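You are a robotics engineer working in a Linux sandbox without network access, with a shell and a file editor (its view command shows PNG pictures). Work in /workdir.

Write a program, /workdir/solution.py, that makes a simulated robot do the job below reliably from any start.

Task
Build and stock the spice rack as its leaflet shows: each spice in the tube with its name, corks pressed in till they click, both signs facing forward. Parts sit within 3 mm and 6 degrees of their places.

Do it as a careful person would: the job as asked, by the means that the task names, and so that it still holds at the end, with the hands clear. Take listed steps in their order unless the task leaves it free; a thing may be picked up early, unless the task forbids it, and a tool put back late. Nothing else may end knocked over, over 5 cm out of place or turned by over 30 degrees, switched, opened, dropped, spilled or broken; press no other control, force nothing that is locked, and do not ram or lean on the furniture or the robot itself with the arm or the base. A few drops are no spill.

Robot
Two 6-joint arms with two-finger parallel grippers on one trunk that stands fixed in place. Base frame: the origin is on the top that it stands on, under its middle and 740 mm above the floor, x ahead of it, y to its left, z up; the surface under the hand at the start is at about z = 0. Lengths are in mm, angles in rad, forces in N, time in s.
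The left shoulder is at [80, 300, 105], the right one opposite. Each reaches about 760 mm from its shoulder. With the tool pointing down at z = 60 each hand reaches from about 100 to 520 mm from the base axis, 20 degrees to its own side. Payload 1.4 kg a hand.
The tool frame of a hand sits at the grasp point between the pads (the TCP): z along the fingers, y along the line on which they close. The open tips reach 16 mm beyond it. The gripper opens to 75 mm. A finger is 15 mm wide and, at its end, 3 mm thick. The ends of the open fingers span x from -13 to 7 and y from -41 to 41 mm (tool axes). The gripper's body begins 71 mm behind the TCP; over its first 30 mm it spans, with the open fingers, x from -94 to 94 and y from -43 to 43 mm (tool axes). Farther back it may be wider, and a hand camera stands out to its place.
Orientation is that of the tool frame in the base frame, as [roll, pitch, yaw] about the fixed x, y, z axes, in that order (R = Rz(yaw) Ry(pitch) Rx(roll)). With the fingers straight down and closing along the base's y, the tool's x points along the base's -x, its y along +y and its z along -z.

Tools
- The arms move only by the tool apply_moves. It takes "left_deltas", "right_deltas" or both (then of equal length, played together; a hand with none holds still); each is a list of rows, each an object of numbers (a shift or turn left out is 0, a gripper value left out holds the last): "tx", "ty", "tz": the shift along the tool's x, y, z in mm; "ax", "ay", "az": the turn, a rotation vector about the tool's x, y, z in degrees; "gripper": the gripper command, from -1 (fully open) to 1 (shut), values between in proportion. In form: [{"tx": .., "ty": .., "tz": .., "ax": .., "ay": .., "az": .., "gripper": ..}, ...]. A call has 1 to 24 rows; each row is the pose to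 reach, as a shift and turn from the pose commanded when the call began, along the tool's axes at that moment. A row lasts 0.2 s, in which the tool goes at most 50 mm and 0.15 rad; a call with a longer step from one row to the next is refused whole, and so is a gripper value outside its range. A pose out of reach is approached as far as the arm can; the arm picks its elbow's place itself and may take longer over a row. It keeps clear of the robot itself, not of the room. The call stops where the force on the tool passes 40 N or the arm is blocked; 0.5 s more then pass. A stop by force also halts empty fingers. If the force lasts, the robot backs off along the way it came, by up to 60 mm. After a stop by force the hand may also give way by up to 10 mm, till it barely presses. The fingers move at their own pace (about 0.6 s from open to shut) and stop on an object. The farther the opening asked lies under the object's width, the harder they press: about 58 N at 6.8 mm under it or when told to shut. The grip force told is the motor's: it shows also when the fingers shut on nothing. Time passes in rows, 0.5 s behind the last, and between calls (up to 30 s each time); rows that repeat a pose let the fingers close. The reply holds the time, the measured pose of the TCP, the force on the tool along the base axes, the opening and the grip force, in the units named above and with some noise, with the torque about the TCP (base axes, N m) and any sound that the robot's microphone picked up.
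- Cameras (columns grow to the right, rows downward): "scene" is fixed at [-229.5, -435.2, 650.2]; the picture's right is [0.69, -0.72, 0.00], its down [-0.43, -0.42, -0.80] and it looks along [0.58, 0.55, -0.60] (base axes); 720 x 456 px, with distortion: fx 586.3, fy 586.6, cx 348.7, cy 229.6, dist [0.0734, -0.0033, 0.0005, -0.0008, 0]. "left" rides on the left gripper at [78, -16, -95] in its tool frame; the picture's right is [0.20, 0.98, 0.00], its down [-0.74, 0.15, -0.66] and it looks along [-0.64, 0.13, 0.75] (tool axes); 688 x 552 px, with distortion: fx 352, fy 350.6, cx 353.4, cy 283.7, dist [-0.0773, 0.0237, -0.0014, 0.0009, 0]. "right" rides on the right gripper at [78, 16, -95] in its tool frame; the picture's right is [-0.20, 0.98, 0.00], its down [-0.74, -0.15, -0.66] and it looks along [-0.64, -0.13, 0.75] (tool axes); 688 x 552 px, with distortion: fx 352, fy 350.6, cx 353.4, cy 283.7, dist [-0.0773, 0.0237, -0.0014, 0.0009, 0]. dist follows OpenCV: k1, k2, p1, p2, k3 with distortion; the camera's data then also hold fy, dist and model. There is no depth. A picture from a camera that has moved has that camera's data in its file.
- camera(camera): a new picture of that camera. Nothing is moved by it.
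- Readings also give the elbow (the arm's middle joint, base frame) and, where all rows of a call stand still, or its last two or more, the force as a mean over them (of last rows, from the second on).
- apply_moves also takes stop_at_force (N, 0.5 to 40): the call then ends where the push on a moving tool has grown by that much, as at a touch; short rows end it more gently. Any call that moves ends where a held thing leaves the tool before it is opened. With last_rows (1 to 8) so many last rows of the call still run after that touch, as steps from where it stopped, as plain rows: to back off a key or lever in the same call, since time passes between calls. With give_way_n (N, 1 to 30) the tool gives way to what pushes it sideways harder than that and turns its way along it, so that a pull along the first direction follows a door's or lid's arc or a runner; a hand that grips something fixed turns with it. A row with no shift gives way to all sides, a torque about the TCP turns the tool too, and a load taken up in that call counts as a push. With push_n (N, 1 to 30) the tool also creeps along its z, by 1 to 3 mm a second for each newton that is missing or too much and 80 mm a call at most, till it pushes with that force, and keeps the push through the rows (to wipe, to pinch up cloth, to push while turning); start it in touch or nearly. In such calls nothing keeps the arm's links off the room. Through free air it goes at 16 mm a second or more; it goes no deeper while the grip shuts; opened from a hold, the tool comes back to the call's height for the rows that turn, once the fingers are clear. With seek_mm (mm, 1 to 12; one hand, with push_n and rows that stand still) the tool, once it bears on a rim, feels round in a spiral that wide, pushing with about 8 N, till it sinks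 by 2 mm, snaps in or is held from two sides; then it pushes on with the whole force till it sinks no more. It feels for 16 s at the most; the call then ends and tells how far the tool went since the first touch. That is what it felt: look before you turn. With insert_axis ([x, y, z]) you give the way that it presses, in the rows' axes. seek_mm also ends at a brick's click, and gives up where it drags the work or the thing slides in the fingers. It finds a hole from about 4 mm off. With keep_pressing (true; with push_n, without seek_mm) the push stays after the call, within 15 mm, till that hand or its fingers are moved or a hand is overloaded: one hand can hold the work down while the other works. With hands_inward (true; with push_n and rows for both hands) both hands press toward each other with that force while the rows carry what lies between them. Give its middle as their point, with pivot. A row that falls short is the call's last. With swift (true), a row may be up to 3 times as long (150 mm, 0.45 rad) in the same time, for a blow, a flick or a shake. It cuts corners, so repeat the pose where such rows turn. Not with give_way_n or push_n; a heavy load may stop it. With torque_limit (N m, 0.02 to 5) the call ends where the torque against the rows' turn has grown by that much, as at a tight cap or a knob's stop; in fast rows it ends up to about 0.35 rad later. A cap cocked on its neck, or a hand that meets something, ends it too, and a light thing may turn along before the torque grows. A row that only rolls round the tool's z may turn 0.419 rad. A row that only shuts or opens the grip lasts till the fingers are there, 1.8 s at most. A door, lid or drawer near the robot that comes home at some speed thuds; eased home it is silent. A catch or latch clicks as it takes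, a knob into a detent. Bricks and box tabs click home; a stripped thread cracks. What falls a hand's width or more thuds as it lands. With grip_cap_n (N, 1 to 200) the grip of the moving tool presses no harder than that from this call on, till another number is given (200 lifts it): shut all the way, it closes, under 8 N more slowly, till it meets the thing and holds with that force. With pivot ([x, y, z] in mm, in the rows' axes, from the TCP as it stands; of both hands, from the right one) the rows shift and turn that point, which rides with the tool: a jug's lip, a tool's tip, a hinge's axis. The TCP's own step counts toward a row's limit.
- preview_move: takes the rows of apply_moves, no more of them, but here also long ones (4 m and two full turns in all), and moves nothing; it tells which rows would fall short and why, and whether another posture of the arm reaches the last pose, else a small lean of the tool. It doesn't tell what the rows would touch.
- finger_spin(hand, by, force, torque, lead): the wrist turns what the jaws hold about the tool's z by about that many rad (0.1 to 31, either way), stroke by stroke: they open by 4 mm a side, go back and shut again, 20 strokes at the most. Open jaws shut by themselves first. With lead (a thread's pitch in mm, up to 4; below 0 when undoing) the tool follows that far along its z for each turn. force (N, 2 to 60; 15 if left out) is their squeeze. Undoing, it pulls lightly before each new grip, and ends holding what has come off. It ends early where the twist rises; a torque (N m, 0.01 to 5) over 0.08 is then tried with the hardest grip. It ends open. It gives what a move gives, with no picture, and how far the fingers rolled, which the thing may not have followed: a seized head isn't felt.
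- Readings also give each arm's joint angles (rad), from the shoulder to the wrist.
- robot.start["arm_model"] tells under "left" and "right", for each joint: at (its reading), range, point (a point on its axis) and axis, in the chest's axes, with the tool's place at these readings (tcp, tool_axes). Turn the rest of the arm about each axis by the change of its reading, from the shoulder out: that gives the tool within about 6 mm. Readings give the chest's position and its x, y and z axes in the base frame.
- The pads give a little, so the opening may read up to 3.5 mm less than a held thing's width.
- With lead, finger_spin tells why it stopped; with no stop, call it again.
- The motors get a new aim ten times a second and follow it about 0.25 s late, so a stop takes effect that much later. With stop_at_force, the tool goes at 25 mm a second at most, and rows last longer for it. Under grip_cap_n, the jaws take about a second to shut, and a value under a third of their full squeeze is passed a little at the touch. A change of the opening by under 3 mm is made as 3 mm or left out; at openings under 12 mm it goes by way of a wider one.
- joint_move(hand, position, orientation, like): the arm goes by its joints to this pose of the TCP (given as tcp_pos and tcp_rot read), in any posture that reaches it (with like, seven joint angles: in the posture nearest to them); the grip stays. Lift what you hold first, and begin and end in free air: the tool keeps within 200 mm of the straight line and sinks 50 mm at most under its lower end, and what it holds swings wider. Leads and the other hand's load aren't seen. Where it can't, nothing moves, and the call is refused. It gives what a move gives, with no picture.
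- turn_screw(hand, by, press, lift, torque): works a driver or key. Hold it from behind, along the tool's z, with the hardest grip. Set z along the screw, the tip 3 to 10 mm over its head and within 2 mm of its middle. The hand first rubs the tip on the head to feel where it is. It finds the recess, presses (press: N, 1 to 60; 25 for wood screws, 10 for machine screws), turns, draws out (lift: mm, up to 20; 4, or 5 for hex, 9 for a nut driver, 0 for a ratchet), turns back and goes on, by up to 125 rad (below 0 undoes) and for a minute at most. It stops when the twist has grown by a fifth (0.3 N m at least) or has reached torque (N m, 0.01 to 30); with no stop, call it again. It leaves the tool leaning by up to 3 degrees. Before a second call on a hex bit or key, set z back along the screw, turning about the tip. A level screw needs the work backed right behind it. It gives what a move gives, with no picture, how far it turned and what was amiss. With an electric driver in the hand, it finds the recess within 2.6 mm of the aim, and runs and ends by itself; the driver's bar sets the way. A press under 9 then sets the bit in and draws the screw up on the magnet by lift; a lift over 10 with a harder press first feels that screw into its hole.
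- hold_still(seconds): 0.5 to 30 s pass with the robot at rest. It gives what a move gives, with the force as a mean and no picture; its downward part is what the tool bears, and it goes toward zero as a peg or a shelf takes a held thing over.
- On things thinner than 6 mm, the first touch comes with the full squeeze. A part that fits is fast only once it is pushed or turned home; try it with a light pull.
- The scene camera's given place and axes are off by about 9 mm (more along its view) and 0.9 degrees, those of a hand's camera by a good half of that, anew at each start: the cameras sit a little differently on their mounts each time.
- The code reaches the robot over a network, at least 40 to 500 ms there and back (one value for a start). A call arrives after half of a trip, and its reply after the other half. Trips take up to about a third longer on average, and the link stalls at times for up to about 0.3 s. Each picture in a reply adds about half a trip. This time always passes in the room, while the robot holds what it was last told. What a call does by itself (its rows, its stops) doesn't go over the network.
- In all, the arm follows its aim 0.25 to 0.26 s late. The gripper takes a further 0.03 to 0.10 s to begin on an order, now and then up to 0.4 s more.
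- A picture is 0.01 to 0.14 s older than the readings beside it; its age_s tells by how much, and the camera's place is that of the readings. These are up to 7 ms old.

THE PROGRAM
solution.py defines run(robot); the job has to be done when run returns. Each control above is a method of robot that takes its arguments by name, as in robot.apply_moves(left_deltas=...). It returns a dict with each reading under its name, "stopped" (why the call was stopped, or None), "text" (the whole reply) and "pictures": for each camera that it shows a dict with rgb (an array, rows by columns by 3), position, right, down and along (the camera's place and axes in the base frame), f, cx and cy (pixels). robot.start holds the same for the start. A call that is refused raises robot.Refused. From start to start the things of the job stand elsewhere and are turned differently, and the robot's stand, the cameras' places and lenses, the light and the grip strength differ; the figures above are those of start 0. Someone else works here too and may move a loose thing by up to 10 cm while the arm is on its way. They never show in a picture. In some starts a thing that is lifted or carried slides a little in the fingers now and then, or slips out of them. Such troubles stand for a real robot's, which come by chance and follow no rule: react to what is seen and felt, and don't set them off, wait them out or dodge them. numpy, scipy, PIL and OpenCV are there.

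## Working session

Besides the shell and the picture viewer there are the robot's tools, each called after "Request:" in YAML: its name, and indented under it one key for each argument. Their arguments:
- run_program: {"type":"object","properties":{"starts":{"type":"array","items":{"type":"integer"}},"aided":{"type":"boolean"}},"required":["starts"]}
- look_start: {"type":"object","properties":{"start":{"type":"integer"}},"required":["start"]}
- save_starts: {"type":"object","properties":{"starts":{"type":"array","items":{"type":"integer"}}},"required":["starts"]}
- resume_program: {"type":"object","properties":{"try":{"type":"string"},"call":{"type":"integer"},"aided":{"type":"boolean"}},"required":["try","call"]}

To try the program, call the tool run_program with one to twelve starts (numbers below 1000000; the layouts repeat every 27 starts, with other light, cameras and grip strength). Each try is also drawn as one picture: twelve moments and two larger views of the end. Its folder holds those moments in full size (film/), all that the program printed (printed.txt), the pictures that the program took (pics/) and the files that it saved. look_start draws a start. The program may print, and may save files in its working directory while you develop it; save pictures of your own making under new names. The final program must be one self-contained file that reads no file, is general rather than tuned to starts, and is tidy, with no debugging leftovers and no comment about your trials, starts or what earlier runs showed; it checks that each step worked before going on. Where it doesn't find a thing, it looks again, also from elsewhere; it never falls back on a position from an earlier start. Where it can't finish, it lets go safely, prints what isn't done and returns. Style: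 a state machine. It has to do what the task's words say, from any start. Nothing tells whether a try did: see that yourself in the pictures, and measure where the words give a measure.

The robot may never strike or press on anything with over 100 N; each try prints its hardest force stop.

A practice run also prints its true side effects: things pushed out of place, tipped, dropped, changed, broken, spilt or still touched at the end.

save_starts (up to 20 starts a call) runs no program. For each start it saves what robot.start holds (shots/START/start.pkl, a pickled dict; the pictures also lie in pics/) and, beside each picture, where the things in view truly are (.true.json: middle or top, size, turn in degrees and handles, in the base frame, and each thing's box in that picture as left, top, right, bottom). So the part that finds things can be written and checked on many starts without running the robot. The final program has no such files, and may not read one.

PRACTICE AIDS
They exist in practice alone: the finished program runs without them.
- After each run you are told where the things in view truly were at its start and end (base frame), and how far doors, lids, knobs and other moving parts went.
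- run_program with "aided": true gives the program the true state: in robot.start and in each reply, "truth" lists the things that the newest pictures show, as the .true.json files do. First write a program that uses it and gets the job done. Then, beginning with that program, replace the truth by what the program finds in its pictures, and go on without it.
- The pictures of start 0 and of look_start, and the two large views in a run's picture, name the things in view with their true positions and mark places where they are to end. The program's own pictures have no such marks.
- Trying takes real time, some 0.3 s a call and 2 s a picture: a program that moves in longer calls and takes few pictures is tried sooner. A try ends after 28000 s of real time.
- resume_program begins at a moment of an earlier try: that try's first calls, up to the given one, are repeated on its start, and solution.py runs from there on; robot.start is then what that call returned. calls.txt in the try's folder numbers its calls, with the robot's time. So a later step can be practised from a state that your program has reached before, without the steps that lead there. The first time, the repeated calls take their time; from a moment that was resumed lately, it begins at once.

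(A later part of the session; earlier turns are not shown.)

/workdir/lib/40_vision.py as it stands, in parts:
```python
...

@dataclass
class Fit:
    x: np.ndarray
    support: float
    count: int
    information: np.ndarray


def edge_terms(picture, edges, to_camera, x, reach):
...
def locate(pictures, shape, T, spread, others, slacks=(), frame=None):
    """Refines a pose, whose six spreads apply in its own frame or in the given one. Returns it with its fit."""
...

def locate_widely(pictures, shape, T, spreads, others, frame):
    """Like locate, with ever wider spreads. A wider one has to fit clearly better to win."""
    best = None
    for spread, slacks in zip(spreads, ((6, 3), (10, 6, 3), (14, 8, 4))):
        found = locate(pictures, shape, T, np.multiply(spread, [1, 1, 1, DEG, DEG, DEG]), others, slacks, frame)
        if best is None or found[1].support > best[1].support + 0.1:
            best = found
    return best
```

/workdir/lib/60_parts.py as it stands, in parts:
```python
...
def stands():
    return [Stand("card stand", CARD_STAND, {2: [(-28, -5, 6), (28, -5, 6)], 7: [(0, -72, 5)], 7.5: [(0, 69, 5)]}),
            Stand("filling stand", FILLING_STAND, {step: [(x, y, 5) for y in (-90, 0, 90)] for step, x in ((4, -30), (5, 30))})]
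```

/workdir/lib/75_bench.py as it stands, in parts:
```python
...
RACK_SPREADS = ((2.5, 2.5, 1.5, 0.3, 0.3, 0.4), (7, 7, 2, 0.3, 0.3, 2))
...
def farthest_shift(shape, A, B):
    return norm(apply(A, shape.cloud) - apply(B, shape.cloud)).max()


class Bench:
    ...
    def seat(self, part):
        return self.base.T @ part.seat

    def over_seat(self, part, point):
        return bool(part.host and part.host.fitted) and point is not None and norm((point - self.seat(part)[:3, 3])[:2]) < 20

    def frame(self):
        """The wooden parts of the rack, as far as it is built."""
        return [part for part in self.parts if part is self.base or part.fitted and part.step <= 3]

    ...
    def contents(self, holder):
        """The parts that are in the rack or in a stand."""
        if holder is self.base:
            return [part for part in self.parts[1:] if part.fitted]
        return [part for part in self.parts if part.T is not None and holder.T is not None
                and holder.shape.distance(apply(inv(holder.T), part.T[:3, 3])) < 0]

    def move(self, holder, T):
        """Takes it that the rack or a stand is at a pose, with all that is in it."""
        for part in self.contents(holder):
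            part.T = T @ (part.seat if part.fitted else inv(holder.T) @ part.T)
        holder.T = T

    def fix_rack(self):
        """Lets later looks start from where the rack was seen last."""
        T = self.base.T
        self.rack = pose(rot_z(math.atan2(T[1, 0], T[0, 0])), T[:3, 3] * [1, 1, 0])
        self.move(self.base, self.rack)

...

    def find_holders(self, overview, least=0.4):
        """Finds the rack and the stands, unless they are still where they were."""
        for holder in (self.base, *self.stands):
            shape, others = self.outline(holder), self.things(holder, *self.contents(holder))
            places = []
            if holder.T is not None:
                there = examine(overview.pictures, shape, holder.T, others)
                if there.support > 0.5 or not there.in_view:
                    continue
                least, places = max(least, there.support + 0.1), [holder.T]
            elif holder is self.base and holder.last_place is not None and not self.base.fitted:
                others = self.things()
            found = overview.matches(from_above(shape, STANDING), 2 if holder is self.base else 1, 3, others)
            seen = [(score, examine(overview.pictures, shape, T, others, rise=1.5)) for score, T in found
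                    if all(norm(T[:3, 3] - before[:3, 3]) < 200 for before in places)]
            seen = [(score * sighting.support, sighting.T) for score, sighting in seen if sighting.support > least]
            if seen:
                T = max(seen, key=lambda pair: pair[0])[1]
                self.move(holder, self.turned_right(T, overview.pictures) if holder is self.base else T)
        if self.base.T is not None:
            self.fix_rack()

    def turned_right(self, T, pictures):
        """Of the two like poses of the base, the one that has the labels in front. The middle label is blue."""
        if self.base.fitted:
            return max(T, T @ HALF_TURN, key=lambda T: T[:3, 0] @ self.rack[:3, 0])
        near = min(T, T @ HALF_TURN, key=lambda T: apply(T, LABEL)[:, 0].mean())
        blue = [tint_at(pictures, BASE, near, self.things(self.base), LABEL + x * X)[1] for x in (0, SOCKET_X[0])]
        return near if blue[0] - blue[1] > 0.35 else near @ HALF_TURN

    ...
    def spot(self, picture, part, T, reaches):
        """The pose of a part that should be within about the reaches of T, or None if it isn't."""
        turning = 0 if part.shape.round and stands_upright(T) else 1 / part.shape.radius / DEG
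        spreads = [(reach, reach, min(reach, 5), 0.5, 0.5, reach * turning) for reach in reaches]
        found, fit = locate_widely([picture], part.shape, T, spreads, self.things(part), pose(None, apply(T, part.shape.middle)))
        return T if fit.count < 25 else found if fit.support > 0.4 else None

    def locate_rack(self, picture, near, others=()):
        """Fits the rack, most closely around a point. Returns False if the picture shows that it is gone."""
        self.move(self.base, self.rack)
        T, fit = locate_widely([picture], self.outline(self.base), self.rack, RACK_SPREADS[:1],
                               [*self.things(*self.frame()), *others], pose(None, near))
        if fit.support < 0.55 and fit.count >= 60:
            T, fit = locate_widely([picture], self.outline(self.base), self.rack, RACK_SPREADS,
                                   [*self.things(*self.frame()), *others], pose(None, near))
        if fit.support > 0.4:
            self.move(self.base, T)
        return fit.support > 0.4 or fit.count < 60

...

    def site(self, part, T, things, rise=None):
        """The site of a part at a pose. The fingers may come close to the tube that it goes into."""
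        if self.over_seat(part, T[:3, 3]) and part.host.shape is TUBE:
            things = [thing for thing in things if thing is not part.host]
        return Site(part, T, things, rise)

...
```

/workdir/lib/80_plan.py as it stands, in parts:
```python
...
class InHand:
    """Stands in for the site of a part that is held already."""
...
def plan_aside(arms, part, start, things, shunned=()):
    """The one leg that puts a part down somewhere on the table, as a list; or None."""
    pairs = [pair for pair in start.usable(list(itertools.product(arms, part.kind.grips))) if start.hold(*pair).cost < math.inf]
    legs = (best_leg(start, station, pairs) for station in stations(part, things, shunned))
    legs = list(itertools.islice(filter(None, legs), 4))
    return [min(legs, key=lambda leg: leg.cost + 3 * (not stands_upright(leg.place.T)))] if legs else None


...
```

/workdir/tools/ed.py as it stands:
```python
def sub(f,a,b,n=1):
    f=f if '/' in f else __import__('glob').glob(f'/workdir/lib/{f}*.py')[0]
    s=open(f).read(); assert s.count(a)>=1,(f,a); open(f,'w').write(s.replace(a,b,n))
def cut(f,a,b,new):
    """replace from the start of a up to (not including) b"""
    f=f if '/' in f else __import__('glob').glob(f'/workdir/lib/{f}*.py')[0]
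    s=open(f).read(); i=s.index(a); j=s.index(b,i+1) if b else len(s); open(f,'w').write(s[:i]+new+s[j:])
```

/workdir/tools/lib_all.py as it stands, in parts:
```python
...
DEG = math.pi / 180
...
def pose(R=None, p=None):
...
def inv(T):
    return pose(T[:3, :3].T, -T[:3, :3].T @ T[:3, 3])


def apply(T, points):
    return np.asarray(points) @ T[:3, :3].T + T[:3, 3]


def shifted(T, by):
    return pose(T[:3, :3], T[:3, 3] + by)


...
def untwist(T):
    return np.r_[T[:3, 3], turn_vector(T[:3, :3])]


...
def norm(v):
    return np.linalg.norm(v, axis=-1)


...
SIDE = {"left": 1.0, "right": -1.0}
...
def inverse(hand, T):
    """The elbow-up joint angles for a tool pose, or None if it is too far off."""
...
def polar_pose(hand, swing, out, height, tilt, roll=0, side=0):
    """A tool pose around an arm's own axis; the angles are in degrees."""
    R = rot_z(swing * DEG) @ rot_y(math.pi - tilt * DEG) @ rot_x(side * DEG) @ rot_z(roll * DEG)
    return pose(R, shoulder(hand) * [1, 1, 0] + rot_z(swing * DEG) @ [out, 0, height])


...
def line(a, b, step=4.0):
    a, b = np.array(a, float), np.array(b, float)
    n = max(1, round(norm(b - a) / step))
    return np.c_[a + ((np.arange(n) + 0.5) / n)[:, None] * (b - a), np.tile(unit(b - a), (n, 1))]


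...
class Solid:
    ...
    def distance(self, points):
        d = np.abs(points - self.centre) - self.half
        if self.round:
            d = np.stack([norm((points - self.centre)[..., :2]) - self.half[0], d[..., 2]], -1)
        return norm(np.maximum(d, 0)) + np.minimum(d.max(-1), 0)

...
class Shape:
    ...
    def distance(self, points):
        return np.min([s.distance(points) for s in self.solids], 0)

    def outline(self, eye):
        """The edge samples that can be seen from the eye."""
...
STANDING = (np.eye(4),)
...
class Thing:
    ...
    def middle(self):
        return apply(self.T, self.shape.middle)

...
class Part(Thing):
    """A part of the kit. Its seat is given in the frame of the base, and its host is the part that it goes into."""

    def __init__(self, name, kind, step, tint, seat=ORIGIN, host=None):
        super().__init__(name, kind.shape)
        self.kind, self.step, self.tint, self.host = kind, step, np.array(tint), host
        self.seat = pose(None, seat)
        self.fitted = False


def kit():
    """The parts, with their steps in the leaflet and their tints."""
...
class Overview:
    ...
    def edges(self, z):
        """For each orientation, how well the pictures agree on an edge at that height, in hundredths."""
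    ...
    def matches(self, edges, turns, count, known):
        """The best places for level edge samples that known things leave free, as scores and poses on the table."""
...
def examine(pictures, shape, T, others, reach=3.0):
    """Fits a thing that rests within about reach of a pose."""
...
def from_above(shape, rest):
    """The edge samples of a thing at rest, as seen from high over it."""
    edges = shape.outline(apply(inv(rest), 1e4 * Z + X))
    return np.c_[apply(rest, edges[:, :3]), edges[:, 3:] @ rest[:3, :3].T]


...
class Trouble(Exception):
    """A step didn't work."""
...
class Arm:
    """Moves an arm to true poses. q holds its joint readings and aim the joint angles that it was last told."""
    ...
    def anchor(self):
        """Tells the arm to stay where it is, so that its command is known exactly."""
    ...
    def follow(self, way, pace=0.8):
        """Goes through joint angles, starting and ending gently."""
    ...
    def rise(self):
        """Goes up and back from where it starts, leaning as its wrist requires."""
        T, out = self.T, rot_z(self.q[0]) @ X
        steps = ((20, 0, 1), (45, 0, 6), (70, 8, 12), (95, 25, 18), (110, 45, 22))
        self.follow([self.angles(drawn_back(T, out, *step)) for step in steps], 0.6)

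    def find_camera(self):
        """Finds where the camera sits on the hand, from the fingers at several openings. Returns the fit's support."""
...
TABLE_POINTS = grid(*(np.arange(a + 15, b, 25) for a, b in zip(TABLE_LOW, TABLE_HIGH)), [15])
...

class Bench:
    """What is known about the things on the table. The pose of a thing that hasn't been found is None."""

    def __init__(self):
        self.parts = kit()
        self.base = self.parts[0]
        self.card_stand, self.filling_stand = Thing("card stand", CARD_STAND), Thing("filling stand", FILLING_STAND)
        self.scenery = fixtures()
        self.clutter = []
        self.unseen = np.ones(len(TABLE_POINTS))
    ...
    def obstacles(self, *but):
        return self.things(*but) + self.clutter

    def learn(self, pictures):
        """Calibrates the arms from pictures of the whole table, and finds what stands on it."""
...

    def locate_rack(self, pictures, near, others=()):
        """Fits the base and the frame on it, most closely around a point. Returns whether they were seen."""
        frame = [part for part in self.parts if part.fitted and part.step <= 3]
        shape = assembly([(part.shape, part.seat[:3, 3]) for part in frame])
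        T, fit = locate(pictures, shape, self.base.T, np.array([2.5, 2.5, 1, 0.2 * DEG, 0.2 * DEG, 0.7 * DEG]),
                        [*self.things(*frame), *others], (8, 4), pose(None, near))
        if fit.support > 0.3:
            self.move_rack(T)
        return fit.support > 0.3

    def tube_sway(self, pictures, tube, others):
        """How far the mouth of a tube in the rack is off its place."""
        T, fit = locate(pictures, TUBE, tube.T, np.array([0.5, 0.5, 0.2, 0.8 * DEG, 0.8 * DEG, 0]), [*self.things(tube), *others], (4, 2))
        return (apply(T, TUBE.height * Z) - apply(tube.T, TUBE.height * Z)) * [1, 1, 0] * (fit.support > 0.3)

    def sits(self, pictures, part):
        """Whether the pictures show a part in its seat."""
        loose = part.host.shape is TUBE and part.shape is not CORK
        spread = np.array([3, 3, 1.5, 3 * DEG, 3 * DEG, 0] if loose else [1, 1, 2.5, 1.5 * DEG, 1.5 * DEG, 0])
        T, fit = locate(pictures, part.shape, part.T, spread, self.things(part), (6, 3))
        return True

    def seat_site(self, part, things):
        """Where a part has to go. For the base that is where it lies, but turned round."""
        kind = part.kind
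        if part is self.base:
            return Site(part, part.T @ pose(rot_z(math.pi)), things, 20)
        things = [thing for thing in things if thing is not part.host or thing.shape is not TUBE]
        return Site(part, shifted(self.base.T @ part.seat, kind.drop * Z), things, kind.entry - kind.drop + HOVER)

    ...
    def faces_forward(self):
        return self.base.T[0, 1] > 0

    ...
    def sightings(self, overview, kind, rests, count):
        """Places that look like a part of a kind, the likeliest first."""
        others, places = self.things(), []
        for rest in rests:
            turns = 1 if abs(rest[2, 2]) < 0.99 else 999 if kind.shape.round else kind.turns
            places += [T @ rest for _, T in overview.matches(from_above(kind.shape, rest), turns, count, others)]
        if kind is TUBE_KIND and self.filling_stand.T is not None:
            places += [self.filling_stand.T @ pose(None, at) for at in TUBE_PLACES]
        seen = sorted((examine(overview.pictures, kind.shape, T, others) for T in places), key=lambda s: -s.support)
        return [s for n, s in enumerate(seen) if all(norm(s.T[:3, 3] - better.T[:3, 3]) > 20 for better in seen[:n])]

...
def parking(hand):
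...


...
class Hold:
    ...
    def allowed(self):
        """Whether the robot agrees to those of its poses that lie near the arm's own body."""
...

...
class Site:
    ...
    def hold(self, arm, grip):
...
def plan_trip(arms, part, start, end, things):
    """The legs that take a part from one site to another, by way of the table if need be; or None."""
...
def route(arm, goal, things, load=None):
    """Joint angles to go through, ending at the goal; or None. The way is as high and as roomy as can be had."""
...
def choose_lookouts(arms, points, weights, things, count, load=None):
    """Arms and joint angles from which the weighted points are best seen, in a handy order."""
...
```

```bash
cd /workdir && cat tools/dev.py tools/build.sh tools/py tools/par tools/ed.py tools/lev.py tools/plans.py tools/pecks.py; ls runs; df -h /workdir /tmp | cat
```

```text
import sys,pickle,glob,time,warnings,os
sys.path.insert(0,'/workdir/tools')
from lib_all import *
import lib_all
from PIL import Image
from mont import mont
np.set_printoptions(precision=2,suppress=True,linewidth=170)
def load(run): return pickle.load(open(f'/workdir/runs/{run}/log.pkl','rb'))
def tcp(r,h): return pose(Rotation.from_euler('xyz',r[h+'_tcp_rot']).as_matrix(), r[h+'_tcp_pos'])
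def shots(run):
    out=[];last=None
    for tag,r in load(run):
        if 'left_tcp_pos' in r: last=r
        for c,p in r['pictures'].items(): out.append((c,p,last,r))
    return out
def truth(run):
    d={}
    for tag,r in load(run):
        for t in r.get('truth',[]) or []: d[(t['name'],tuple(t['centre']))]=t
    return list(d.values())
RUNS=sorted((r.split('/')[-1] for r in glob.glob('/workdir/runs/006_*')),key=lambda r:int(r.split('start')[1]))
def calibrated(run,verbose=False):
    S=shots(run);cal={}
    f=f'/workdir/runs/{run}/cal.pkl'
    if os.path.exists(f) and not verbose:
        cal,b,Ts=pickle.load(open(f,'rb'))
        b.pictures=[Picture(s[1],cal[s[0]],s[2][s[0]+'_finger_gap']) for s in S[9:] if s[0]!='scene']
        for p,T in zip(b.pictures,Ts): p.T=T
        return cal,b
    for h in SIDE:
        M=[untwist(inv(tcp(s[2],h))@told_pose(s[1])) for s in S if s[0]==h];cal[h]=Calibration(h,twist(np.mean(M,0)))
        t=time.time();sup=fit_mount(cal[h],[Picture(s[1],cal[h],s[2][h+'_finger_gap']) for s in S[3:9] if s[0]==h])
        if verbose>1: print(run,h,'%.2f %.1fs'%(sup,time.time()-t),untwist(inv(cal[h].told_mount)@cal[h].mount)*[1,1,1,57.3,57.3,57.3])
    P=[Picture(s[1],cal[s[0]],s[2][s[0]+'_finger_gap']) for s in S[9:] if s[0]!='scene']
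    t=time.time();b=Bundle(P);t1=time.time();b.solve((30,20,10,6,3,2,1,.7));b.mark_table();b.solve((3,1.5,.7))
    from types import SimpleNamespace as NS
    flats=[]
    for name,shape in (('rack base',BASE),('top rail',RAIL)):
        T=true_pose([t for t in things(run) if t['name']==name][0]);sp=np.array([5,5,3,.5*DEG,.5*DEG,1*DEG])
        V=[view_of(p,shape,T,sp) for p in P];V=[v for v in V if len(v[1])>100];x=search_edges(V,6,(8,4,4),200)*sp
        flats.append(NS(shape=shape,T=slid(T,x[[0,1,5]])))
    b.solve((3,3,2,2,1.5,1,1,.7,.7,.7),flats)
    if verbose:
        pts=b.points[b.sure()];tb=pts[(abs(pts[:,2])<7)&(pts[:,1]>330)]
        print('  %.1f+%.1fs'%(t1-t,time.time()-t1),len(b.points),len(pts),'inl %.2f'%(b.miss<1).mean(),'min/pic',np.sort(np.bincount(b.seen_in,b.miss<1))[:3],'nudge %.2f'%b.x[30:].std(),'table',len(tb),np.percentile(tb[:,2],[25,50,75]) if len(tb) else 0)
        for k in (0,1): print('    ',(b.x[15*k:15*k+15]*ARM_SPREAD*([57.3]*6+[1]*6+[57.3]*3)).round(1))
    b.pictures=None;pickle.dump((cal,b,[p.T for p in P]),open(f,'wb'));b.pictures=P
    return cal,b
LAY=pickle.load(open('/workdir/view/layouts.pkl','rb'))
def things(run):
    d={}
    for t in LAY[int(run.split('start')[1])%27]+truth(run):
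        if 'size' in t: d[(t['name'],tuple(t['centre']))]=t
    return list(d.values())
def virtual(p,c,size,n=400):
    z=unit(c-p.T[:3,3]);x=unit(np.cross(z,Z));y=np.cross(z,x)
    g=np.linspace(-size,size,n);P=c+g[None,:,None]*x+g[:,None,None]*y
    uv=p.project(P).astype(np.float32);im=cv2.remap(p.rgb,uv[...,0],uv[...,1],cv2.INTER_CUBIC)
    def to(Q):
        d=Q-p.T[:3,3];d=d/(d@z)[...,None]*norm(c-p.T[:3,3]);return np.stack([d@x,d@y],-1)/size*(n-1)/2+(n-1)/2
    return im,to
def true_pose(t):
    return pose(rot_z(t['yaw']*DEG),[t['centre'][0],t['centre'][1],t['foot_top_z'][0]])
def view_of(p,shape,T,spread):
    e=shape.outline(apply(inv(T),p.T[:3,3]));e=e[p.shows(p.project(apply(T,e[:,:3])))]
    C=inv(p.T)@T
    return p,e,lambda x:C@twist(x*spread)
def draw(im,uv,col=(0,255,0),k=1):
    for u,v in uv: cv2.circle(im,(int(round(((u+.5)*k-.5)*16)),int(round(((v+.5)*k-.5)*16))),12,col,-1,cv2.LINE_AA,4)
def ang(r,h='left'):
    q=np.array(r[h+'_joint angles']);sg=-SIDE[h];return np.array([sg*q[0],q[1],q[3],q[4],sg*(q[5]-math.pi/2),sg*q[6]])
def rectify(p,F,ext,res):
    xs=np.arange(ext[0],ext[1],res);ys=np.arange(ext[3],ext[2],-res);P=apply(F,np.stack([*np.meshgrid(xs,ys),np.zeros((len(ys),len(xs)))],-1))
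    uv=p.project(P).astype(np.float32);im=cv2.remap(p.rgb,uv[...,0],uv[...,1],cv2.INTER_CUBIC).astype(np.float32);im[~p.shows(uv)]=np.nan;return im
def ruled(im,ext,res,step=10):
    im=np.nan_to_num(im).astype(np.uint8).copy()
    for x in np.arange(np.ceil(ext[0]/step)*step,ext[1],step):
        u=int(round((x-ext[0])/res));cv2.putText(im,'%d'%x,(u-8,12),0,0.35,(0,0,255))
        for y in np.arange(np.ceil(ext[2]/step)*step,ext[3],step):
            v=int(round((ext[3]-y)/res));cv2.circle(im,(u,v),1,(0,255,255),-1)
            if x<ext[0]+step: cv2.putText(im,'%d'%y,(2,v+3),0,0.35,(0,0,255))
    return Image.fromarray(im)
warnings.simplefilter('ignore')
from types import SimpleNamespace as NS
NAMES={'rack base':'rack base','rack upright':'upright','top rail':'rail','red-labelled tube':'red tube','blue-labelled tube':'blue tube','green-labelled tube':'green tube','long cinnamon bark':'cinnamon','vanilla pod bundle':'vanilla','lemongrass stalk':'lemongrass','cork stopper':'cork','header sign':'header sign','price sign':'price sign'}
def is_named(p,t): return t['name'] in NAMES and (p.name.startswith('cork') if t['name']=='cork stopper' else p.name.endswith(NAMES[t['name']]) and not p.name.startswith('cork'))
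def world_from_truth(th):
    parts=kit()
    for t in th:
        for p in parts:
            if p.T is None and is_named(p,t): p.T=true_pose(t);break
    P={p.name:p for p in parts};st=[]
    st.append(Thing('card stand',CARD_STAND,P['header sign'].T@pose(None,(0,-69,-5))))
    for n,y in (('vanilla',0),('cinnamon',-90)):
        if P[n].T is not None: st.append(Thing('filling stand',FILLING_STAND,P[n].T@pose(None,(-30,y,-5))));break
    return parts[0],parts[1:],st
class FakeRobot:
    def __init__(self,s): self.start=pickle.load(open(f'/workdir/shots/{s}/start.pkl','rb'))
def leaflets_for(s):
    run=f'006_start{s}'
    if run in RUNS:
        cal,b=calibrated(run);base,parts,st=world_from_truth(things(run));return find_leaflets(b.points[b.sure()],[t for t in [base]+parts+st if t.T is not None])
    base=[t for t in LAY[s] if t['name']=='rack base'][0]
    R=np.c_[-Y,[.866,0,-.5],[.5,0,.866]]
    return [Thing('leaflet',Shape([box(1400,12,0,330,0,5)],[]),pose(R,[max(base['centre'][0]+95,480),100,0]))]
def layout(s):
    rb=FakeRobot(s);arms=[Arm(rb,h) for h in SIDE];base,parts,st=world_from_truth(things(f'006_start{s}') if f'006_start{s}' in RUNS else LAY[s])
    if base.T[1,0]>0: base.T=base.T@pose(rot_z(math.pi))
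    return arms,base,parts,fixtures()+st+leaflets_for(s)+[base]
def unpack(o):
    return {**o,'pictures':{c:{**p,'rgb':cv2.imdecode(p['rgb'],1)} for c,p in o.get('pictures',{}).items()}}
SURV={int(r.split('start')[1])%27:r.split('/')[-1] for r in glob.glob('/workdir/runs/006_*')+glob.glob('/workdir/runs/011_*')+glob.glob('/workdir/runs/012_*')}
def raw_survey(s):
    """arms with mounts, survey pictures (uncalibrated), truth"""
    run=SURV[s];arms={h:Arm(FakeRobot(s),h) for h in SIDE};tr=list(LAY[s])
    if run[:3]=='006':
        S=[(x[0],x[1],x[2]) for x in shots(run)[3:] if x[0]!='scene'];tr+=truth(run)
    else:
        S=[];last=None
        for n,k,o in load(run)[1]:
            if 'left_tcp_pos' in o: last=o
            if n=='camera': S.append((k['camera'],unpack(o)['pictures'][k['camera']],last));tr+=o.get('truth',[])
    for h,a in arms.items():
        F=[x for x in S if x[0]==h][:3]
        a.calibration=Calibration(h,twist(np.mean([untwist(inv(tcp(x[2],h))@told_pose(x[1])) for x in F],0)))
        a.sup=fit_mount(a.calibration,[Picture(x[1],a.calibration,x[2][h+'_finger_gap']) for x in F])
    P=[Picture(x[1],arms[x[0]].calibration,x[2][x[0]+'_finger_gap']) for x in S[6:]]
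    return list(arms.values()),P,list({(t['name'],tuple(t['centre'])):t for t in tr if 'size' in t}.values())
def slim(P):
    for p in P: p.strength={};p.clear=None;p.smooth=None
def fat(P):
    for p in P: p.smooth=cv2.GaussianBlur(p.rgb.astype(np.float32),(0,0),.8)
def surveyed(s):
    arms,P,B,tr,pts=pickle.load(open(f'/workdir/view/sv{s}.pkl','rb'));fat(P)
    N=Bench()
    for a,b in zip(N.parts+[N.card_stand,N.filling_stand],B): a.T=b
    N.scenery+=find_leaflets(pts,N.things())
    return arms,P,N,tr
def off(p,tr,T=None):
    T=p.T if T is None else T
    c=[true_pose(t) for t in tr if is_named(p,t)]
    if T is None or not c: return np.full(3,np.nan)
    return min((T[:3,3]-x[:3,3] for x in c),key=norm)
def layout2(s):
    arms,P,B,tr=surveyed(s);f=f'/workdir/view/cl{s}.pkl'
    for a in arms: a.barred=[];a.calibration=Calibration(a.hand,np.eye(4))
    base,parts,st=world_from_truth(tr)
    for p,q in zip(B.parts,[base]+parts):
        if p.step in (4,6): p.T=q.T
    if not os.path.exists(f):
        B.map_clutter(Overview(P,TABLE_LOW,TABLE_HIGH));pickle.dump(B.clutter,open(f,'wb'))
    B.clutter=pickle.load(open(f,'rb'))
    return arms,P,B,tr
def why(arm,T,way,gap,things):
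    qs=[arm.calibration.angles(P) for P in (T,shifted(T,way))]
    if any(q is None for q in qs): return 'reach'
    r=np.min([np.minimum(q-JOINT_LOW,JOINT_HIGH-q) for q in qs],0)/DEG
    if r.min()<1.5: return 'j%d:%d'%(r.argmin()+1,r.min())
    if min(q[2] for q in qs)<.48: return 'stretch'
    Ps=[Posture(arm,q,gap) for q in np.linspace(*qs,4)]
    if min(p.berth() for p in Ps)<40: return 'berth'
    c=min((min(p.clearance([t]) for p in Ps),t.name[:6]) for t in things);return '%s:%.0f'%c[::-1]
def diag(arm,part,site):
    for g in part.kind.grips:
        for T in site.poses:
            G=T@g.tool;w=why(arm,G,site.rise*Z,g.width,site.things)
            if w[0]!='j' and w!='reach': print(' ',g.tool[:3,3].round(),g.tool[:3,2].round(1),g.tool[:3,1].round(),'%.1f'%g.cost,w,[(e.round()[[0,2]].tolist(),why(arm,G,G[:3,:3]@e,g.width+12,site.things)) for e in g.exits])
def run_state(run,n=None):
    fs=sorted(glob.glob(f'/workdir/runs/{run}/pd/*.state'),key=lambda f:int(f.split('/')[-1][:-6]))
    f=fs[0] if n is None else [f for f in fs if int(f.split('/')[-1][:-6])<=n][-1]
    A,T,S=pickle.load(open(f,'rb'));arms=[Arm(FakeRobot(0),h) for h in SIDE];B=Bench()
    for a,(c,q,aim,bias) in zip(arms,A): a.calibration.__dict__.update(c);a.q,a.aim,a.bias=q,aim,bias
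    for t,(x,f,l) in zip(B.parts+[B.card_stand,B.filling_stand],T): t.T,t.fitted,t.last_place=x,f,l
    B.scenery+=[Thing('leaflet',Shape([Solid(c,h,False)]),x) for c,h,x in S]
    return arms,B
def run_pic(run,n,arms):
    d=pickle.load(open(f'/workdir/runs/{run}/pd/%03d.pkl'%n,'rb'));h,gap=pickle.load(open(f'/workdir/runs/{run}/pd/%03d.gap'%n,'rb'))
    ns=sorted(int(f.split('/')[-1][:-4]) for f in glob.glob(f'/workdir/runs/{run}/pd/*.pkl'))
    fs=sorted((f for f in glob.glob(f'/workdir/runs/{run}/pics/*.png') if '/000_' not in f),key=lambda f:int(f.split('/')[-1].split('_')[0]))
    d['rgb']=np.array(Image.open(fs[ns.index(n)]).convert('RGB'));assert h in fs[ns.index(n)].split('/')[-1]
    p=Picture(d,[a for a in arms if a.hand==h][0].calibration,gap);p.truth=d['truth'] or [];return p
def trace(run):
    """[(state, part name, call of picture)]"""
    out=[];st=None
    for l in open(f'/workdir/runs/{run}/trace.txt'):
        w=l.split()
        if l[0].isupper() and len(w)>3 and w[1][0]=='#': st=(w[0],' '.join(itertools.takewhile(lambda x:x.isalpha(),w[4:])))
        elif w[:1]==['pic']: out.append((*st,int(w[1])))
    return out
def run_survey(run):
    """arms with mounts and the uncalibrated survey pictures of a dev run"""
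    D=f'/workdir/runs/{run}';ns=sorted(int(f.split('/')[-1][:-4]) for f in glob.glob(D+'/pd/*.pkl'))
    fs=sorted((f for f in glob.glob(D+'/pics/*.png') if '/000_' not in f),key=lambda f:int(f.split('/')[-1].split('_')[0]))
    arms={h:Arm(FakeRobot(0),h) for h in SIDE};S=[];tr=[]
    for n,f in list(zip(ns,fs)):
        d=pickle.load(open(D+'/pd/%03d.pkl'%n,'rb'));d['rgb']=np.array(Image.open(f).convert('RGB'));h='left' if 'left' in f.split('/')[-1] else 'right'
        g=pickle.load(open(D+'/pd/%03d.gap'%n,'rb'))[1] if os.path.exists(D+'/pd/%03d.gap'%n) else None
        S.append((h,d,g));tr+=d['truth'] or []
        if sum(s[2] is not None for s in S)==24: break
    for h,a in arms.items():
        F=[s for s in S if s[0]==h and s[2] is None][-3:]
        T=polar_pose(h,25*SIDE[h],250,300,65)
        told=TOLD[h];a.calibration=Calibration(h,told)
        a.sup=fit_mount(a.calibration,[Picture(x[1],a.calibration,g) for x,g in zip(F,(75,37.5,7.5))])
    return list(arms.values()),[Picture(d,arms[h].calibration,g) for h,d,g in S if g is not None],list({(t['name'],tuple(t['centre'])):t for t in tr if 'size' in t}.values())
TOLD={a.hand:a.calibration.told_mount for a in run_state('013_start40')[0]}
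#!/bin/bash
cd /workdir; cat lib/*.py > tools/lib_all.py
[ "$1" = sol ] && cp tools/lib_all.py solution.py
[ "$1" = dev ] && cat tools/lib_all.py src/wrap.py $2 > solution.py
true
#!/bin/bash
/workdir/tools/build.sh; OMP_NUM_THREADS=1 OPENBLAS_NUM_THREADS=1 PYTHONDONTWRITEBYTECODE=1 PYTHONPATH=$PYTHONPATH:/workdir/tools exec python "$@"
#!/bin/bash
# par script args... : splits args over two processes
s=$1; shift; A=(); B=(); i=0
for a in "$@"; do if ((i++%2)); then B+=($a); else A+=($a); fi; done
/workdir/tools/build.sh
export OMP_NUM_THREADS=1 OPENBLAS_NUM_THREADS=1 PYTHONDONTWRITEBYTECODE=1 PYTHONPATH=$PYTHONPATH:/workdir/tools
python $s ${A[@]} > /tmp/a.txt 2>&1 & python $s ${B[@]} > /tmp/b.txt 2>&1; wait; sort -s -n -k1,1 /tmp/a.txt /tmp/b.txt
def sub(f,a,b,n=1):
    f=f if '/' in f else __import__('glob').glob(f'/workdir/lib/{f}*.py')[0]
    s=open(f).read(); assert s.count(a)>=1,(f,a); open(f,'w').write(s.replace(a,b,n))
def cut(f,a,b,new):
    """replace from the start of a up to (not including) b"""
    f=f if '/' in f else __import__('glob').glob(f'/workdir/lib/{f}*.py')[0]
    s=open(f).read(); i=s.index(a); j=s.index(b,i+1) if b else len(s); open(f,'w').write(s[:i]+new+s[j:])
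from dev import *
def get(s):
    return run_survey(s) if '_' in s else raw_survey(int(s))
for s in sys.argv[1:]:
    arms,P,tr=get(s)
    b=Bundle(P);b.solve((30,20,10,6,3,2,1,.7))
    low=np.flatnonzero(b.sure() & (np.abs(b.points[:, 2]) < 15) & (norm(b.points[:, :2]) < 900))
    pl=best_plane(b.points[low],Z,3*DEG,1.0)
    txt=''
    if pl is not None:
        d=b.points[low]@pl[:3]-pl[3];txt='plane z %.1f tilt %.1f on %d below %d'%((pl[3]-pl[:2]@[250,150])/pl[2],math.degrees(math.acos(pl[2])),(abs(d)<1.5).sum(),(d<-2.5).sum())
    B=Bench();B.find_flat_things(Overview(P,TABLE_LOW,TABLE_HIGH))
    flat=[B.base,B.part('top rail'),B.card_stand,B.filling_stand]
    ok=''.join('x' if t.T is None else '.' for t in flat)
    z0=b.x[[8,23]]*2.5
    b.solve((3,3,2,2,1.5,1,1,.7,.7,.7),[t for t in flat if t.T is not None])
    print(s,txt,ok,z0,b.x[[8,23]]*2.5,off(B.base,tr),off(flat[1],tr),flush=True)
from dev import *
def tl(h): return '%s%d'%(h.arm.hand[0],round(math.degrees(math.acos(-h.tool()[2,2]))))
for s in map(int,sys.argv[1:]):
    arms,P,B,tr=layout2(s);o='';t0=time.time();base=B.base
    if base.T[1,0]>0: base.T=base.T@pose(rot_z(math.pi))
    for p in B.parts[1:]:
        goal=shifted(base.T@p.seat,p.kind.drop*Z)
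        if p.T is None: p.T=base.T@p.seat;continue
        for oth in (B.obstacles(p),B.things(p)):
            t1=time.time()
            a=Site(p,p.T,oth);b=Site(p,goal,[t for t in oth if t is not p.host or t.kind is not TUBE_KIND],p.kind.entry-p.kind.drop+HOVER)
            legs=plan_trip(arms,p,a,b,oth)
            if not legs: o+=' %s:NONE(%d,%d;%d,%d)'%(p.name[:5],*p.T[:2,3],*(sum(h.cost<1e9 for h in x.holds.values()) for x in (a,b)));continue
            elif len(legs)>1 or legs[0].cost>(8 if p.step==7 else 6): o+=' %s:'%p.name[:5]+'+'.join('%s(%.1f,%.1f)'%(tl(l.pick),l.pick.cost,l.place.cost) for l in legs)+'[%.0fs]'%(time.time()-t1)
            break
        p.T=base.T@p.seat
    print(s,'%.0fs'%(time.time()-t0),o,flush=True)
import sys,glob,re,collections
for pat in sys.argv[1:]:
  for d in sorted(glob.glob(f'/workdir/runs/{pat}*')):
    try: L=open(d+'/trace.txt').read().split('\n')
    except: continue
    out=collections.OrderedDict();cur=None;st=None
    for l in L:
        m=re.match(r'([A-Z_]+) #\d+ t\d+ r\d+ ([a-z ]+?)( [lr]-?\d+\(.*|$)',l)
        if m: st,cur=m[1],m[2]
        if st=='FIT' and 'settle_fit' in l or st=='FIT' and l.startswith('   sink') and float(l.split()[1])>0: out[cur]=out.get(cur,0)+1
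    tr=[l.strip()[8:60] for l in L if 'TROUBLE' in l]
    print(d.split('/')[-1],' '.join('%s:%d'%(''.join(w[0] for w in k.split() if w not in('of','the')) if ' ' in k else k[:3],v) for k,v in out.items()),'|',dict(collections.Counter(tr)),'|',[l for l in L if l.startswith('END')])
003_start19
004_start0
005_start0
005_start13
005_start24
006_start0
006_start1
006_start11
006_start13
006_start16
006_start19
006_start2
006_start21
006_start23
006_start3
006_start6
006_start9
007_start11
008_start13
008_start2
008_start9
009_start22
009_start23
010_start13
010_start2
010_start23
011_start31
011_start32
011_start34
011_start35
011_start37
011_start39
011_start41
011_start42
012_start19
013_start40
013_start51
014_start27
014_start30
014_start38
014_start43
014_start46
014_start48
015_start19
Filesystem      Size  Used Avail Use% Mounted on
/dev/vda        252G  4.5G   77G   6% /
/dev/vda        252G  4.5G   77G   6% /
```

View /workdir/start0/pics/000_scene.png

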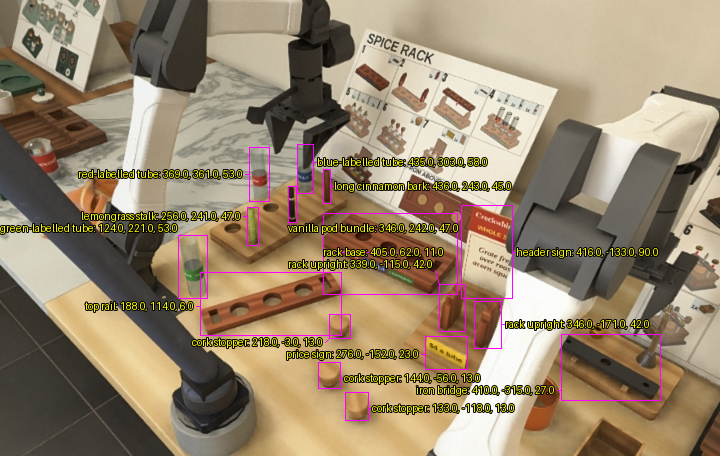

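```bash
cd /workdir && python tools/pecks.py 013 014; grep -h heard runs/01[34]*/trace.txt | awk '{print $3,$4,$5,$6}' | sort | uniq -c; grep -h "sits" runs/013_start40/trace.txt | head -60
```

```text
013_start40 lu:1 ru:1 tr:1 rt:1 bt:1 gt:1 cin:1 van:1 lem:1 crt:3 cbt:2 cgt:2 ps:1 hs:1 | {} | ['END t1369 r732 cpu68 mem650 calls441']
013_start51 lu:1 ru:1 tr:1 bt:1 gt:1 rt:1 cin:1 van:1 lem:1 crt:9 cbt:5 cgt:3 ps:4 hs:1 | {'the red tube has been moved': 1} | ['END t1778 r963 cpu74 mem630 calls542']
014_start27 lu:1 ru:1 tr:2 rt:1 bt:1 gt:1 cin:1 van:1 lem:1 crt:1 cbt:1 cgt:1 ps:90 | {"the price sign doesn't go in": 6} | ['END t3628 r2412 cpu106 mem505 calls967']
014_start30 lu:3 ru:1 tr:1 rt:1 bt:1 gt:3 cin:1 van:1 lem:1 crt:1 cbt:1 cgt:1 ps:2 hs:1 | {} | ['END t1816 r1100 cpu109 mem497 calls552']
014_start38 lu:1 ru:1 tr:1 rt:1 bt:1 gt:1 cin:1 van:1 lem:1 crt:1 cbt:1 cgt:3 ps:2 hs:10 | {} | ['END t1711 r1082 cpu83 mem485 calls539']
014_start43  | {} | ['END t136 r110 cpu21 mem485 calls72']
014_start46  | {'the rack base has left the fingers': 1, 'the left arm fell short': 1, 'the left arm was stopped: stopped in row 8 (left han': 1} | ['END t454 r367 cpu87 mem485 calls171']
014_start48 lu:1 ru:1 tr:1 rt:1 bt:1 gt:1 cin:1 van:1 lem:1 cbt:1 cgt:6 | {'the fingers missed the cork of the red tube': 1, 'the right arm was stopped: stopped in row 24 (right ': 6} | ['END t1547 r967 cpu83 mem511 calls485']
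      6 snap   
      7 snap 20  
      4 snap 26  
```

```bash
cd /workdir && cat > /tmp/e1.py <<'EOF'
from ed import *
# ---- bench
cut('75','    def find_holders(','    def turned_right(','''    def find_holders(self, overview, least=0.4):
        """Finds the rack and the stands. One that has been seen before can't have gone far."""
        for holder in (self.base, *self.stands):
            shape, others = self.outline(holder), self.things(holder, *self.contents(holder))
            needed = least
            if holder.T is not None:
                there = examine(overview.pictures, shape, holder.T, others)
                if there.support > 0.5 and farthest_shift(shape, there.T, holder.T) > 4:
                    self.move(holder, shifted(there.T, -there.T[2, 3] * Z))
                if there.support > 0.5 or not there.in_view:
                    continue
                needed = max(least, there.support + 0.1)
            found = overview.matches(from_above(shape, STANDING), 2 if holder is self.base else 1, 3, others)
            seen = [(score, examine(overview.pictures, shape, T, others, rise=1.5)) for score, T in found
                    if holder.T is None or norm(T[:3, 3] - holder.T[:3, 3]) < 200]
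            seen = [(score * sighting.support, sighting.T) for score, sighting in seen if sighting.support > needed]
            if seen:
                T = max(seen, key=lambda pair: pair[0])[1]
                self.move(holder, self.turned_right(T, overview.pictures) if holder is self.base else T)
        if self.base.T is not None:
            self.fix_rack()

''')
cut('75','    def locate_rack(','    def tube_sway(','''    def locate_rack(self, picture, near, others=()):
        """Fits the rack, most closely around a point. Returns False if the picture shows that it is gone."""
        self.move(self.base, self.rack)
        T, fit = locate_widely(picture, self.outline(self.base), self.rack, RACK_SPREADS,
                               [*self.things(*self.frame()), *others], pose(None, near))
        if fit.support > 0.4:
            self.move(self.base, T)
        return fit.support > 0.4 or fit.count < 60

''')
cut('75','    def sits(','    def site(','''    def lean(self, picture, sign, T):
        """How far a sign that stands in its slot at about that pose leans from upright."""
        T, _ = locate_widely(picture, sign.shape, T, [(1, 0.5, 0.7, 2, 0.4, 0.5)], self.things(sign), T, (10, 6, 3))
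        return untwist(inv(self.seat(sign)) @ T)[3]

    def judge(self, parts, pictures):
        """For each fitted part that the pictures show: how far it is off its seat at best, and its pose on the base."""
        verdicts = {}
        for picture in pictures:
            self.locate_rack(picture, np.mean([part.middle() for part in parts], 0))
            for part in parts:
                loose = bool(part.kind.drop)
                spread = (3, 3, 1.5, 3, 3, 0) if loose else (1, 1, 2.5, 2.5, 1.5, 0)
                T, fit = locate_widely(picture, part.shape, part.T, [spread], self.things(part), part.T)
                miss = 0.0 if loose else norm(apply(T, part.shape.middle) - part.middle())
                if fit.count >= (15 if loose else 35):
                    verdict = Verdict(miss if fit.support > (0.25 if loose else 0.5) else math.inf, inv(self.base.T) @ T)
                    verdicts[part] = min(verdict, verdicts.get(part, verdict), key=lambda verdict: verdict.miss)
        return verdicts

''')
sub('75','''class Bench:
''','''@dataclass
class Verdict:
    miss: float
    on_base: np.ndarray


class Bench:
''')
sub('75','locate_widely([picture], part.shape, T, spreads,','locate_widely(picture, part.shape, T, spreads,')
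sub('75','''                    if all(norm''','',0) if False else None
cut('40','def locate_widely(',None,'''def locate_widely(picture, shape, T, spreads, others, frame, slacks=(6, 3)):
    """Like locate, with ever wider spreads (in mm and degrees). A wider one has to fit clearly better to win."""
    best = None
    for spread in spreads:
        found = locate([picture], shape, T, np.multiply(spread, [1, 1, 1, DEG, DEG, DEG]), others, slacks, frame)
        if best is None or found[1].support > best[1].support + 0.1:
            best = found
        if best[1].support > 0.75:
            break
        slacks = (slacks[0] + 4, *slacks)
    return best

''')
sub('60','''        self.fitted = False
''','''        self.put_in = self.fitted = False
''')
sub('60','''    """A part of the kit. Its seat is given in the frame of the base, and its host is the part that it goes into."""
''','''    """A part of the kit. Its seat is given in the frame of the base, and its host is the part that it goes into.

    It is put in once the hand has seated it, and fitted once it has also been seen there.
    """
''')
sub('60','''*signs]



def''','''*signs]


def''')
EOF
tools/py /tmp/e1.py
cat > lib/90_job.py <<'EOF'

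# ---------------------------------------------------------------------------------------------
# The job
# ---------------------------------------------------------------------------------------------

SURVEY_POSES = {
    "left": ((85, 280, 200, 20, -90, 35), (80, 260, 200, 15, 10, 20), (45, 330, 210, 15, 80, 15), (25, 240, 200, 15, 0, 0),
             (45, 220, 240, 30, -100, 10), (10, 310, 240, 25, -110, 25), (-5, 300, 210, 15, -40, 15),
             (-5, 200, 210, 18, 20, -15), (-30, 220, 200, 15, -20, 0), (-25, 320, 210, 25, -110, 35),
             (-45, 240, 220, 25, -110, 15), (-55, 260, 200, 15, -10, 10), (-40, 340, 200, 20, 40, -15),
             (-65, 170, 240, 35, 110, 0)),
    "right": ((-5, 240, 200, 15, -90, -5), (5, 300, 210, 15, -30, 15), (10, 210, 200, 15, 20, -15), (35, 220, 200, 15, -10, 0),
              (30, 230, 220, 30, 90, -25), (40, 330, 220, 25, 110, -35), (60, 270, 220, 35, 110, -35),
              (55, 260, 200, 15, 10, -10), (45, 340, 200, 20, -40, 15), (65, 170, 240, 35, -110, 0))}
SEARCH_RADII = (90, 160, 300, 600)
PECKS = np.array([(0, 0), (-1, 0), (1, 0), (-2, 0), (2, 0), (0, 1), (0, -1), (-1, 1), (1, -1), (-1, -1), (1, 1),
                  (-3, 0), (3, 0), (0, 2), (0, -2)])
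GRIP_SPREADS = ((2.5, 0.6, 1.2, 0.5, 0.7, 0.5), (5, 0.6, 5, 0.5, 7, 0.5), (12, 0.6, 12, 0.5, 20, 0.5))
IN_PLACE = 2.8
MOST_TRIES = 9
MOST_TROUBLES = 40


class State(Enum):
    WAKE = auto()
    SURVEY = auto()
    SEARCH = auto()
    CHOOSE = auto()
    REACH = auto()
    GRASP = auto()
    REPLAN = auto()
    CARRY = auto()
    AIM = auto()
    INSERT = auto()
    WITHDRAW = auto()
    PRESS = auto()
    BALANCE = auto()
    SET_DOWN = auto()
    REGRIP = auto()
    RELEASE = auto()
    CHECK = auto()
    INSPECT = auto()
    RECOVER = auto()
    GIVE_UP = auto()
    DONE = auto()


class Job:
    """The state machine. Each state is the method of its name, which returns the next state.

    One arm works at a time, while the other is parked. It moves part along legs; hold is the hold that it is
    making for or has, and way_back the pose to which it can draw back in a straight line.
    """

    def __init__(self, robot):
        self.arms = [Arm(robot, hand) for hand in SIDE]
        self.arm = self.arms[0]
        self.bench = Bench()
        self.stage = State.WAKE
        self.part = self.wanted = self.hold = self.way_back = None
        self.legs = []
        self.carrying = False
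        self.pecks = 0
        self.tries = Counter()
        self.searches = Counter()

    def run(self):
        state, troubles = State.WAKE, 0
        while state is not State.DONE:
            try:
                state = getattr(self, state.name.lower())()
            except Exception as trouble:
                print(f"{state.name}: {trouble}")
                troubles += 1
                state = State.RECOVER if troubles < MOST_TROUBLES else State.GIVE_UP

    # Getting about

    def load(self):
        return apply(inv(self.hold.grip.tool), self.part.shape.cloud) if self.carrying else None

    def travel(self, q):
        arm = self.arm
        way = route(arm, q, self.bench.obstacles(), self.load()) or route(arm, q, self.bench.things(), self.load())
        if way is None:
            arm.barred.append(q)
            raise Trouble(f"the {arm.hand} arm has no free way")
        self.way_back = None
        if not arm.anchored:
            arm.anchor()
        arm.follow(way)
        if np.abs(arm.q - q).max() > 6 * DEG:
            arm.barred.append(q)
            arm.anchor()
            raise Trouble(f"the {arm.hand} arm fell short")

    def use(self, arm):
        if arm is not self.arm:
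            self.travel(parking(self.arm.hand))
            self.arm = arm

    def look_over(self, points, weights, count):
        """New pictures from wherever the points can be seen best."""
        arms = [self.arm] if self.carrying else self.arms
        chosen = choose_lookouts(arms, points, weights, self.bench.obstacles(), count, self.load())
        pictures = []
        for arm, q in sorted(chosen, key=lambda option: option[0] is not self.arm):
            self.use(arm)
            self.travel(q)
            pictures.append(arm.picture())
        return pictures

    def look_at(self, parts, count):
        points = np.vstack([apply(part.T, part.shape.edges[::8, :3]) for part in parts])
        return self.look_over(points, np.ones(len(points)), count)

    # Finding out where things are

    def wake(self):
        """Lifts the hands off the table, and finds how their cameras sit."""
        for arm in self.arms:
            if arm.T[2, 3] < 200:
                arm.rise()
            arm.anchor()
            for swing in (25, 0, 45):
                arm.follow([inverse(arm.hand, polar_pose(arm.hand, swing * SIDE[arm.hand], 250, 300, 65))])
                if arm.find_camera() > 0.6:
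                    break
            arm.follow([parking(arm.hand)])
        self.stage = State.SURVEY
        return State.SURVEY

    def survey(self):
        pictures = []
        for arm in self.arms:
            for numbers in SURVEY_POSES[arm.hand]:
                arm.follow([inverse(arm.hand, polar_pose(arm.hand, *numbers))])
                pictures.append(arm.picture())
            arm.follow([parking(arm.hand)])
        self.bench = Bench()
        self.bench.learn(pictures)
        self.stage = State.CHOOSE
        return State.CHOOSE

    def search(self):
        """Looks for a part, first near where it was last known to be, and each time farther afield."""
        bench, part, self.wanted = self.bench, self.wanted, None
        rounds, turn_in_round = divmod(self.searches[part], len(SEARCH_RADII))
        radius = SEARCH_RADII[turn_in_round]
        self.searches[part] += 1
        if part.last_place is None:
            weights = bench.unseen * np.exp(-(norm(TABLE_POINTS - bench.centre()) / 350) ** 2)
        else:
            weights = np.exp(-(norm((TABLE_POINTS - part.last_place)[:, :2]) / radius) ** 2)
        pictures = self.look_over(TABLE_POINTS, weights, 6)
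        bench.look_for(part, pictures, radius, rounds > 0)
        print(f"{part.name}: {'not found' if part.T is None else 'found'}")
        if part.put_in and (part.kind.drop and turn_in_round if part.T is None else bench.is_seated(part)):
            part.fitted, part.T = True, bench.seat(part)
        return State.REPLAN if self.carrying else State.CHOOSE

    # Deciding what to do next

    def choose(self):
        bench = self.bench
        if bench.base.T is not None and bench.faces_forward():
            bench.base.fitted = True
        waiting = [part for part in bench.parts if not part.fitted]
        if not waiting:
            return State.INSPECT
        due = [part for part in waiting if part.step == waiting[0].step]
        for part in waiting:
            if part.T is None and self.searches[part] < len(SEARCH_RADII) * (2 if part in due else 1):
                self.wanted = part
                return State.SEARCH
        due = sorted((part for part in due if part.T is not None and self.tries[part] < MOST_TRIES), key=self.tries.get)
        for plan, part in itertools.product((self.plan, self.plan_afresh, self.plan_clearing), due):
            if legs := plan(part):
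                self.part, self.legs = legs[0].pick.part, legs
                self.tries[part] += 1
                return State.REACH
        return State.GIVE_UP

    def agreed(self, planner, part):
        """The legs that a planner finds and the robot agrees to, if need be without regard to the clutter; or None."""
        for things in (self.bench.obstacles(part), self.bench.things(part)):
            start = InHand(self.hold) if self.carrying else self.bench.site(part, part.T, things)
            for _ in range(5):
                legs = planner(start, things)
                if legs is None:
                    break
                if all(hold.allowed() for leg in legs for hold in (leg.pick, leg.place) if hold.cost):
                    return legs
                start.forget()
        return None

    def plan(self, part, without=None):
        """The legs that take a part to its seat."""
        def planner(start, things):
            return plan_trip(self.arms, part, start, self.bench.seat_site(part, things), things)

        return self.agreed(planner, part)
EOF
echo
```

```text
(no output)
```

```bash
cd /workdir && cat > /tmp/e2.py <<'EOF'
from ed import *
cut('90','    def travel(','    def use(','''    def way_to(self, q):
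        arm, bench = self.arm, self.bench
        return route(arm, q, bench.obstacles(), self.load()) or route(arm, q, bench.things(), self.load())

    def travel(self, q, way=None):
        arm = self.arm
        way = way or self.way_to(q)
        if way is None:
            arm.shunned.append(q)
            raise Trouble(f"the {arm.hand} arm has no free way")
        self.way_back = None
        if not arm.anchored:
            arm.anchor()
        arm.follow(way)
        if np.abs(arm.q - q).max() > 6 * DEG:
            arm.barred.append(q)
            arm.anchor()
            raise Trouble(f"the {arm.hand} arm fell short")

''')
sub('90','''            self.travel(q)
            pictures.append(arm.picture())
        return pictures
''','''            if way := self.way_to(q):
                self.travel(q, way)
                pictures.append(arm.picture())
        return pictures
''')
cut('90','        due = sorted((part for part in due if',None,'''        due = sorted((part for part in due if part.T is not None and self.tries[part] < MOST_TRIES), key=lambda part: self.tries[part])
        for part in due:
            if legs := self.plan(part):
                return self.begin(part, legs)
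        for part in due:
            if (other := self.blocker(part)) and (legs := self.plan(other, away_from=bench.ends(part))):
                self.tries[part] += 1
                return self.begin(other, legs)
        return State.GIVE_UP

    def begin(self, part, legs):
        self.part, self.legs = part, legs
        self.tries[part] += 1
        return State.REACH

    def plan(self, part, without=(), away_from=None):
        """The legs that take a part to its seat, or else to the table away from some points; or None."""
        bench = self.bench
        for things in (bench.obstacles(part, *without), bench.things(part, *without)):
            for _ in range(5):
                start = InHand(self.hold) if self.carrying else bench.site(part, part.T, things)
                if away_from is None:
                    legs = plan_trip(self.arms, part, start, bench.seat_site(part, things), things)
                else:
                    legs = plan_aside(self.arms, part, start, things, away_from)
                if legs is None:
                    break
                if all(hold.allowed() for leg in legs for hold in (leg.pick, leg.place) if hold.cost):
                    return legs
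        return None

    def blocker(self, part):
        """A loose part that keeps this one from being taken or from being put in; or None."""
        loose = [other for other in self.bench.parts[1:] if other.T is not None and not other.fitted and other is not part]
        loose.sort(key=lambda other: other.shape.distance(apply(inv(other.T), self.bench.ends(part))).min())
        return next((other for n, other in enumerate(loose[:5]) if self.plan(part, loose[:n + 1]) and other.kind.rests), None)

    def replan(self):
        """Plans the rest of the way for the part as it is held now."""
        self.tries[self.part] += 1
        if self.tries[self.part] > MOST_TRIES:
            return State.GIVE_UP
        if self.legs[-1].place.rise > TABLE_RISE or self.part is self.bench.base or self.bench.over_seat(self.part, self.legs[-1].place.T[:3, 3]):
            self.legs = self.plan(self.part) or self.legs
        self.legs[0].place.grip = self.hold.grip
        return State.CARRY
''')
EOF
echo
```

```text
(no output)
```

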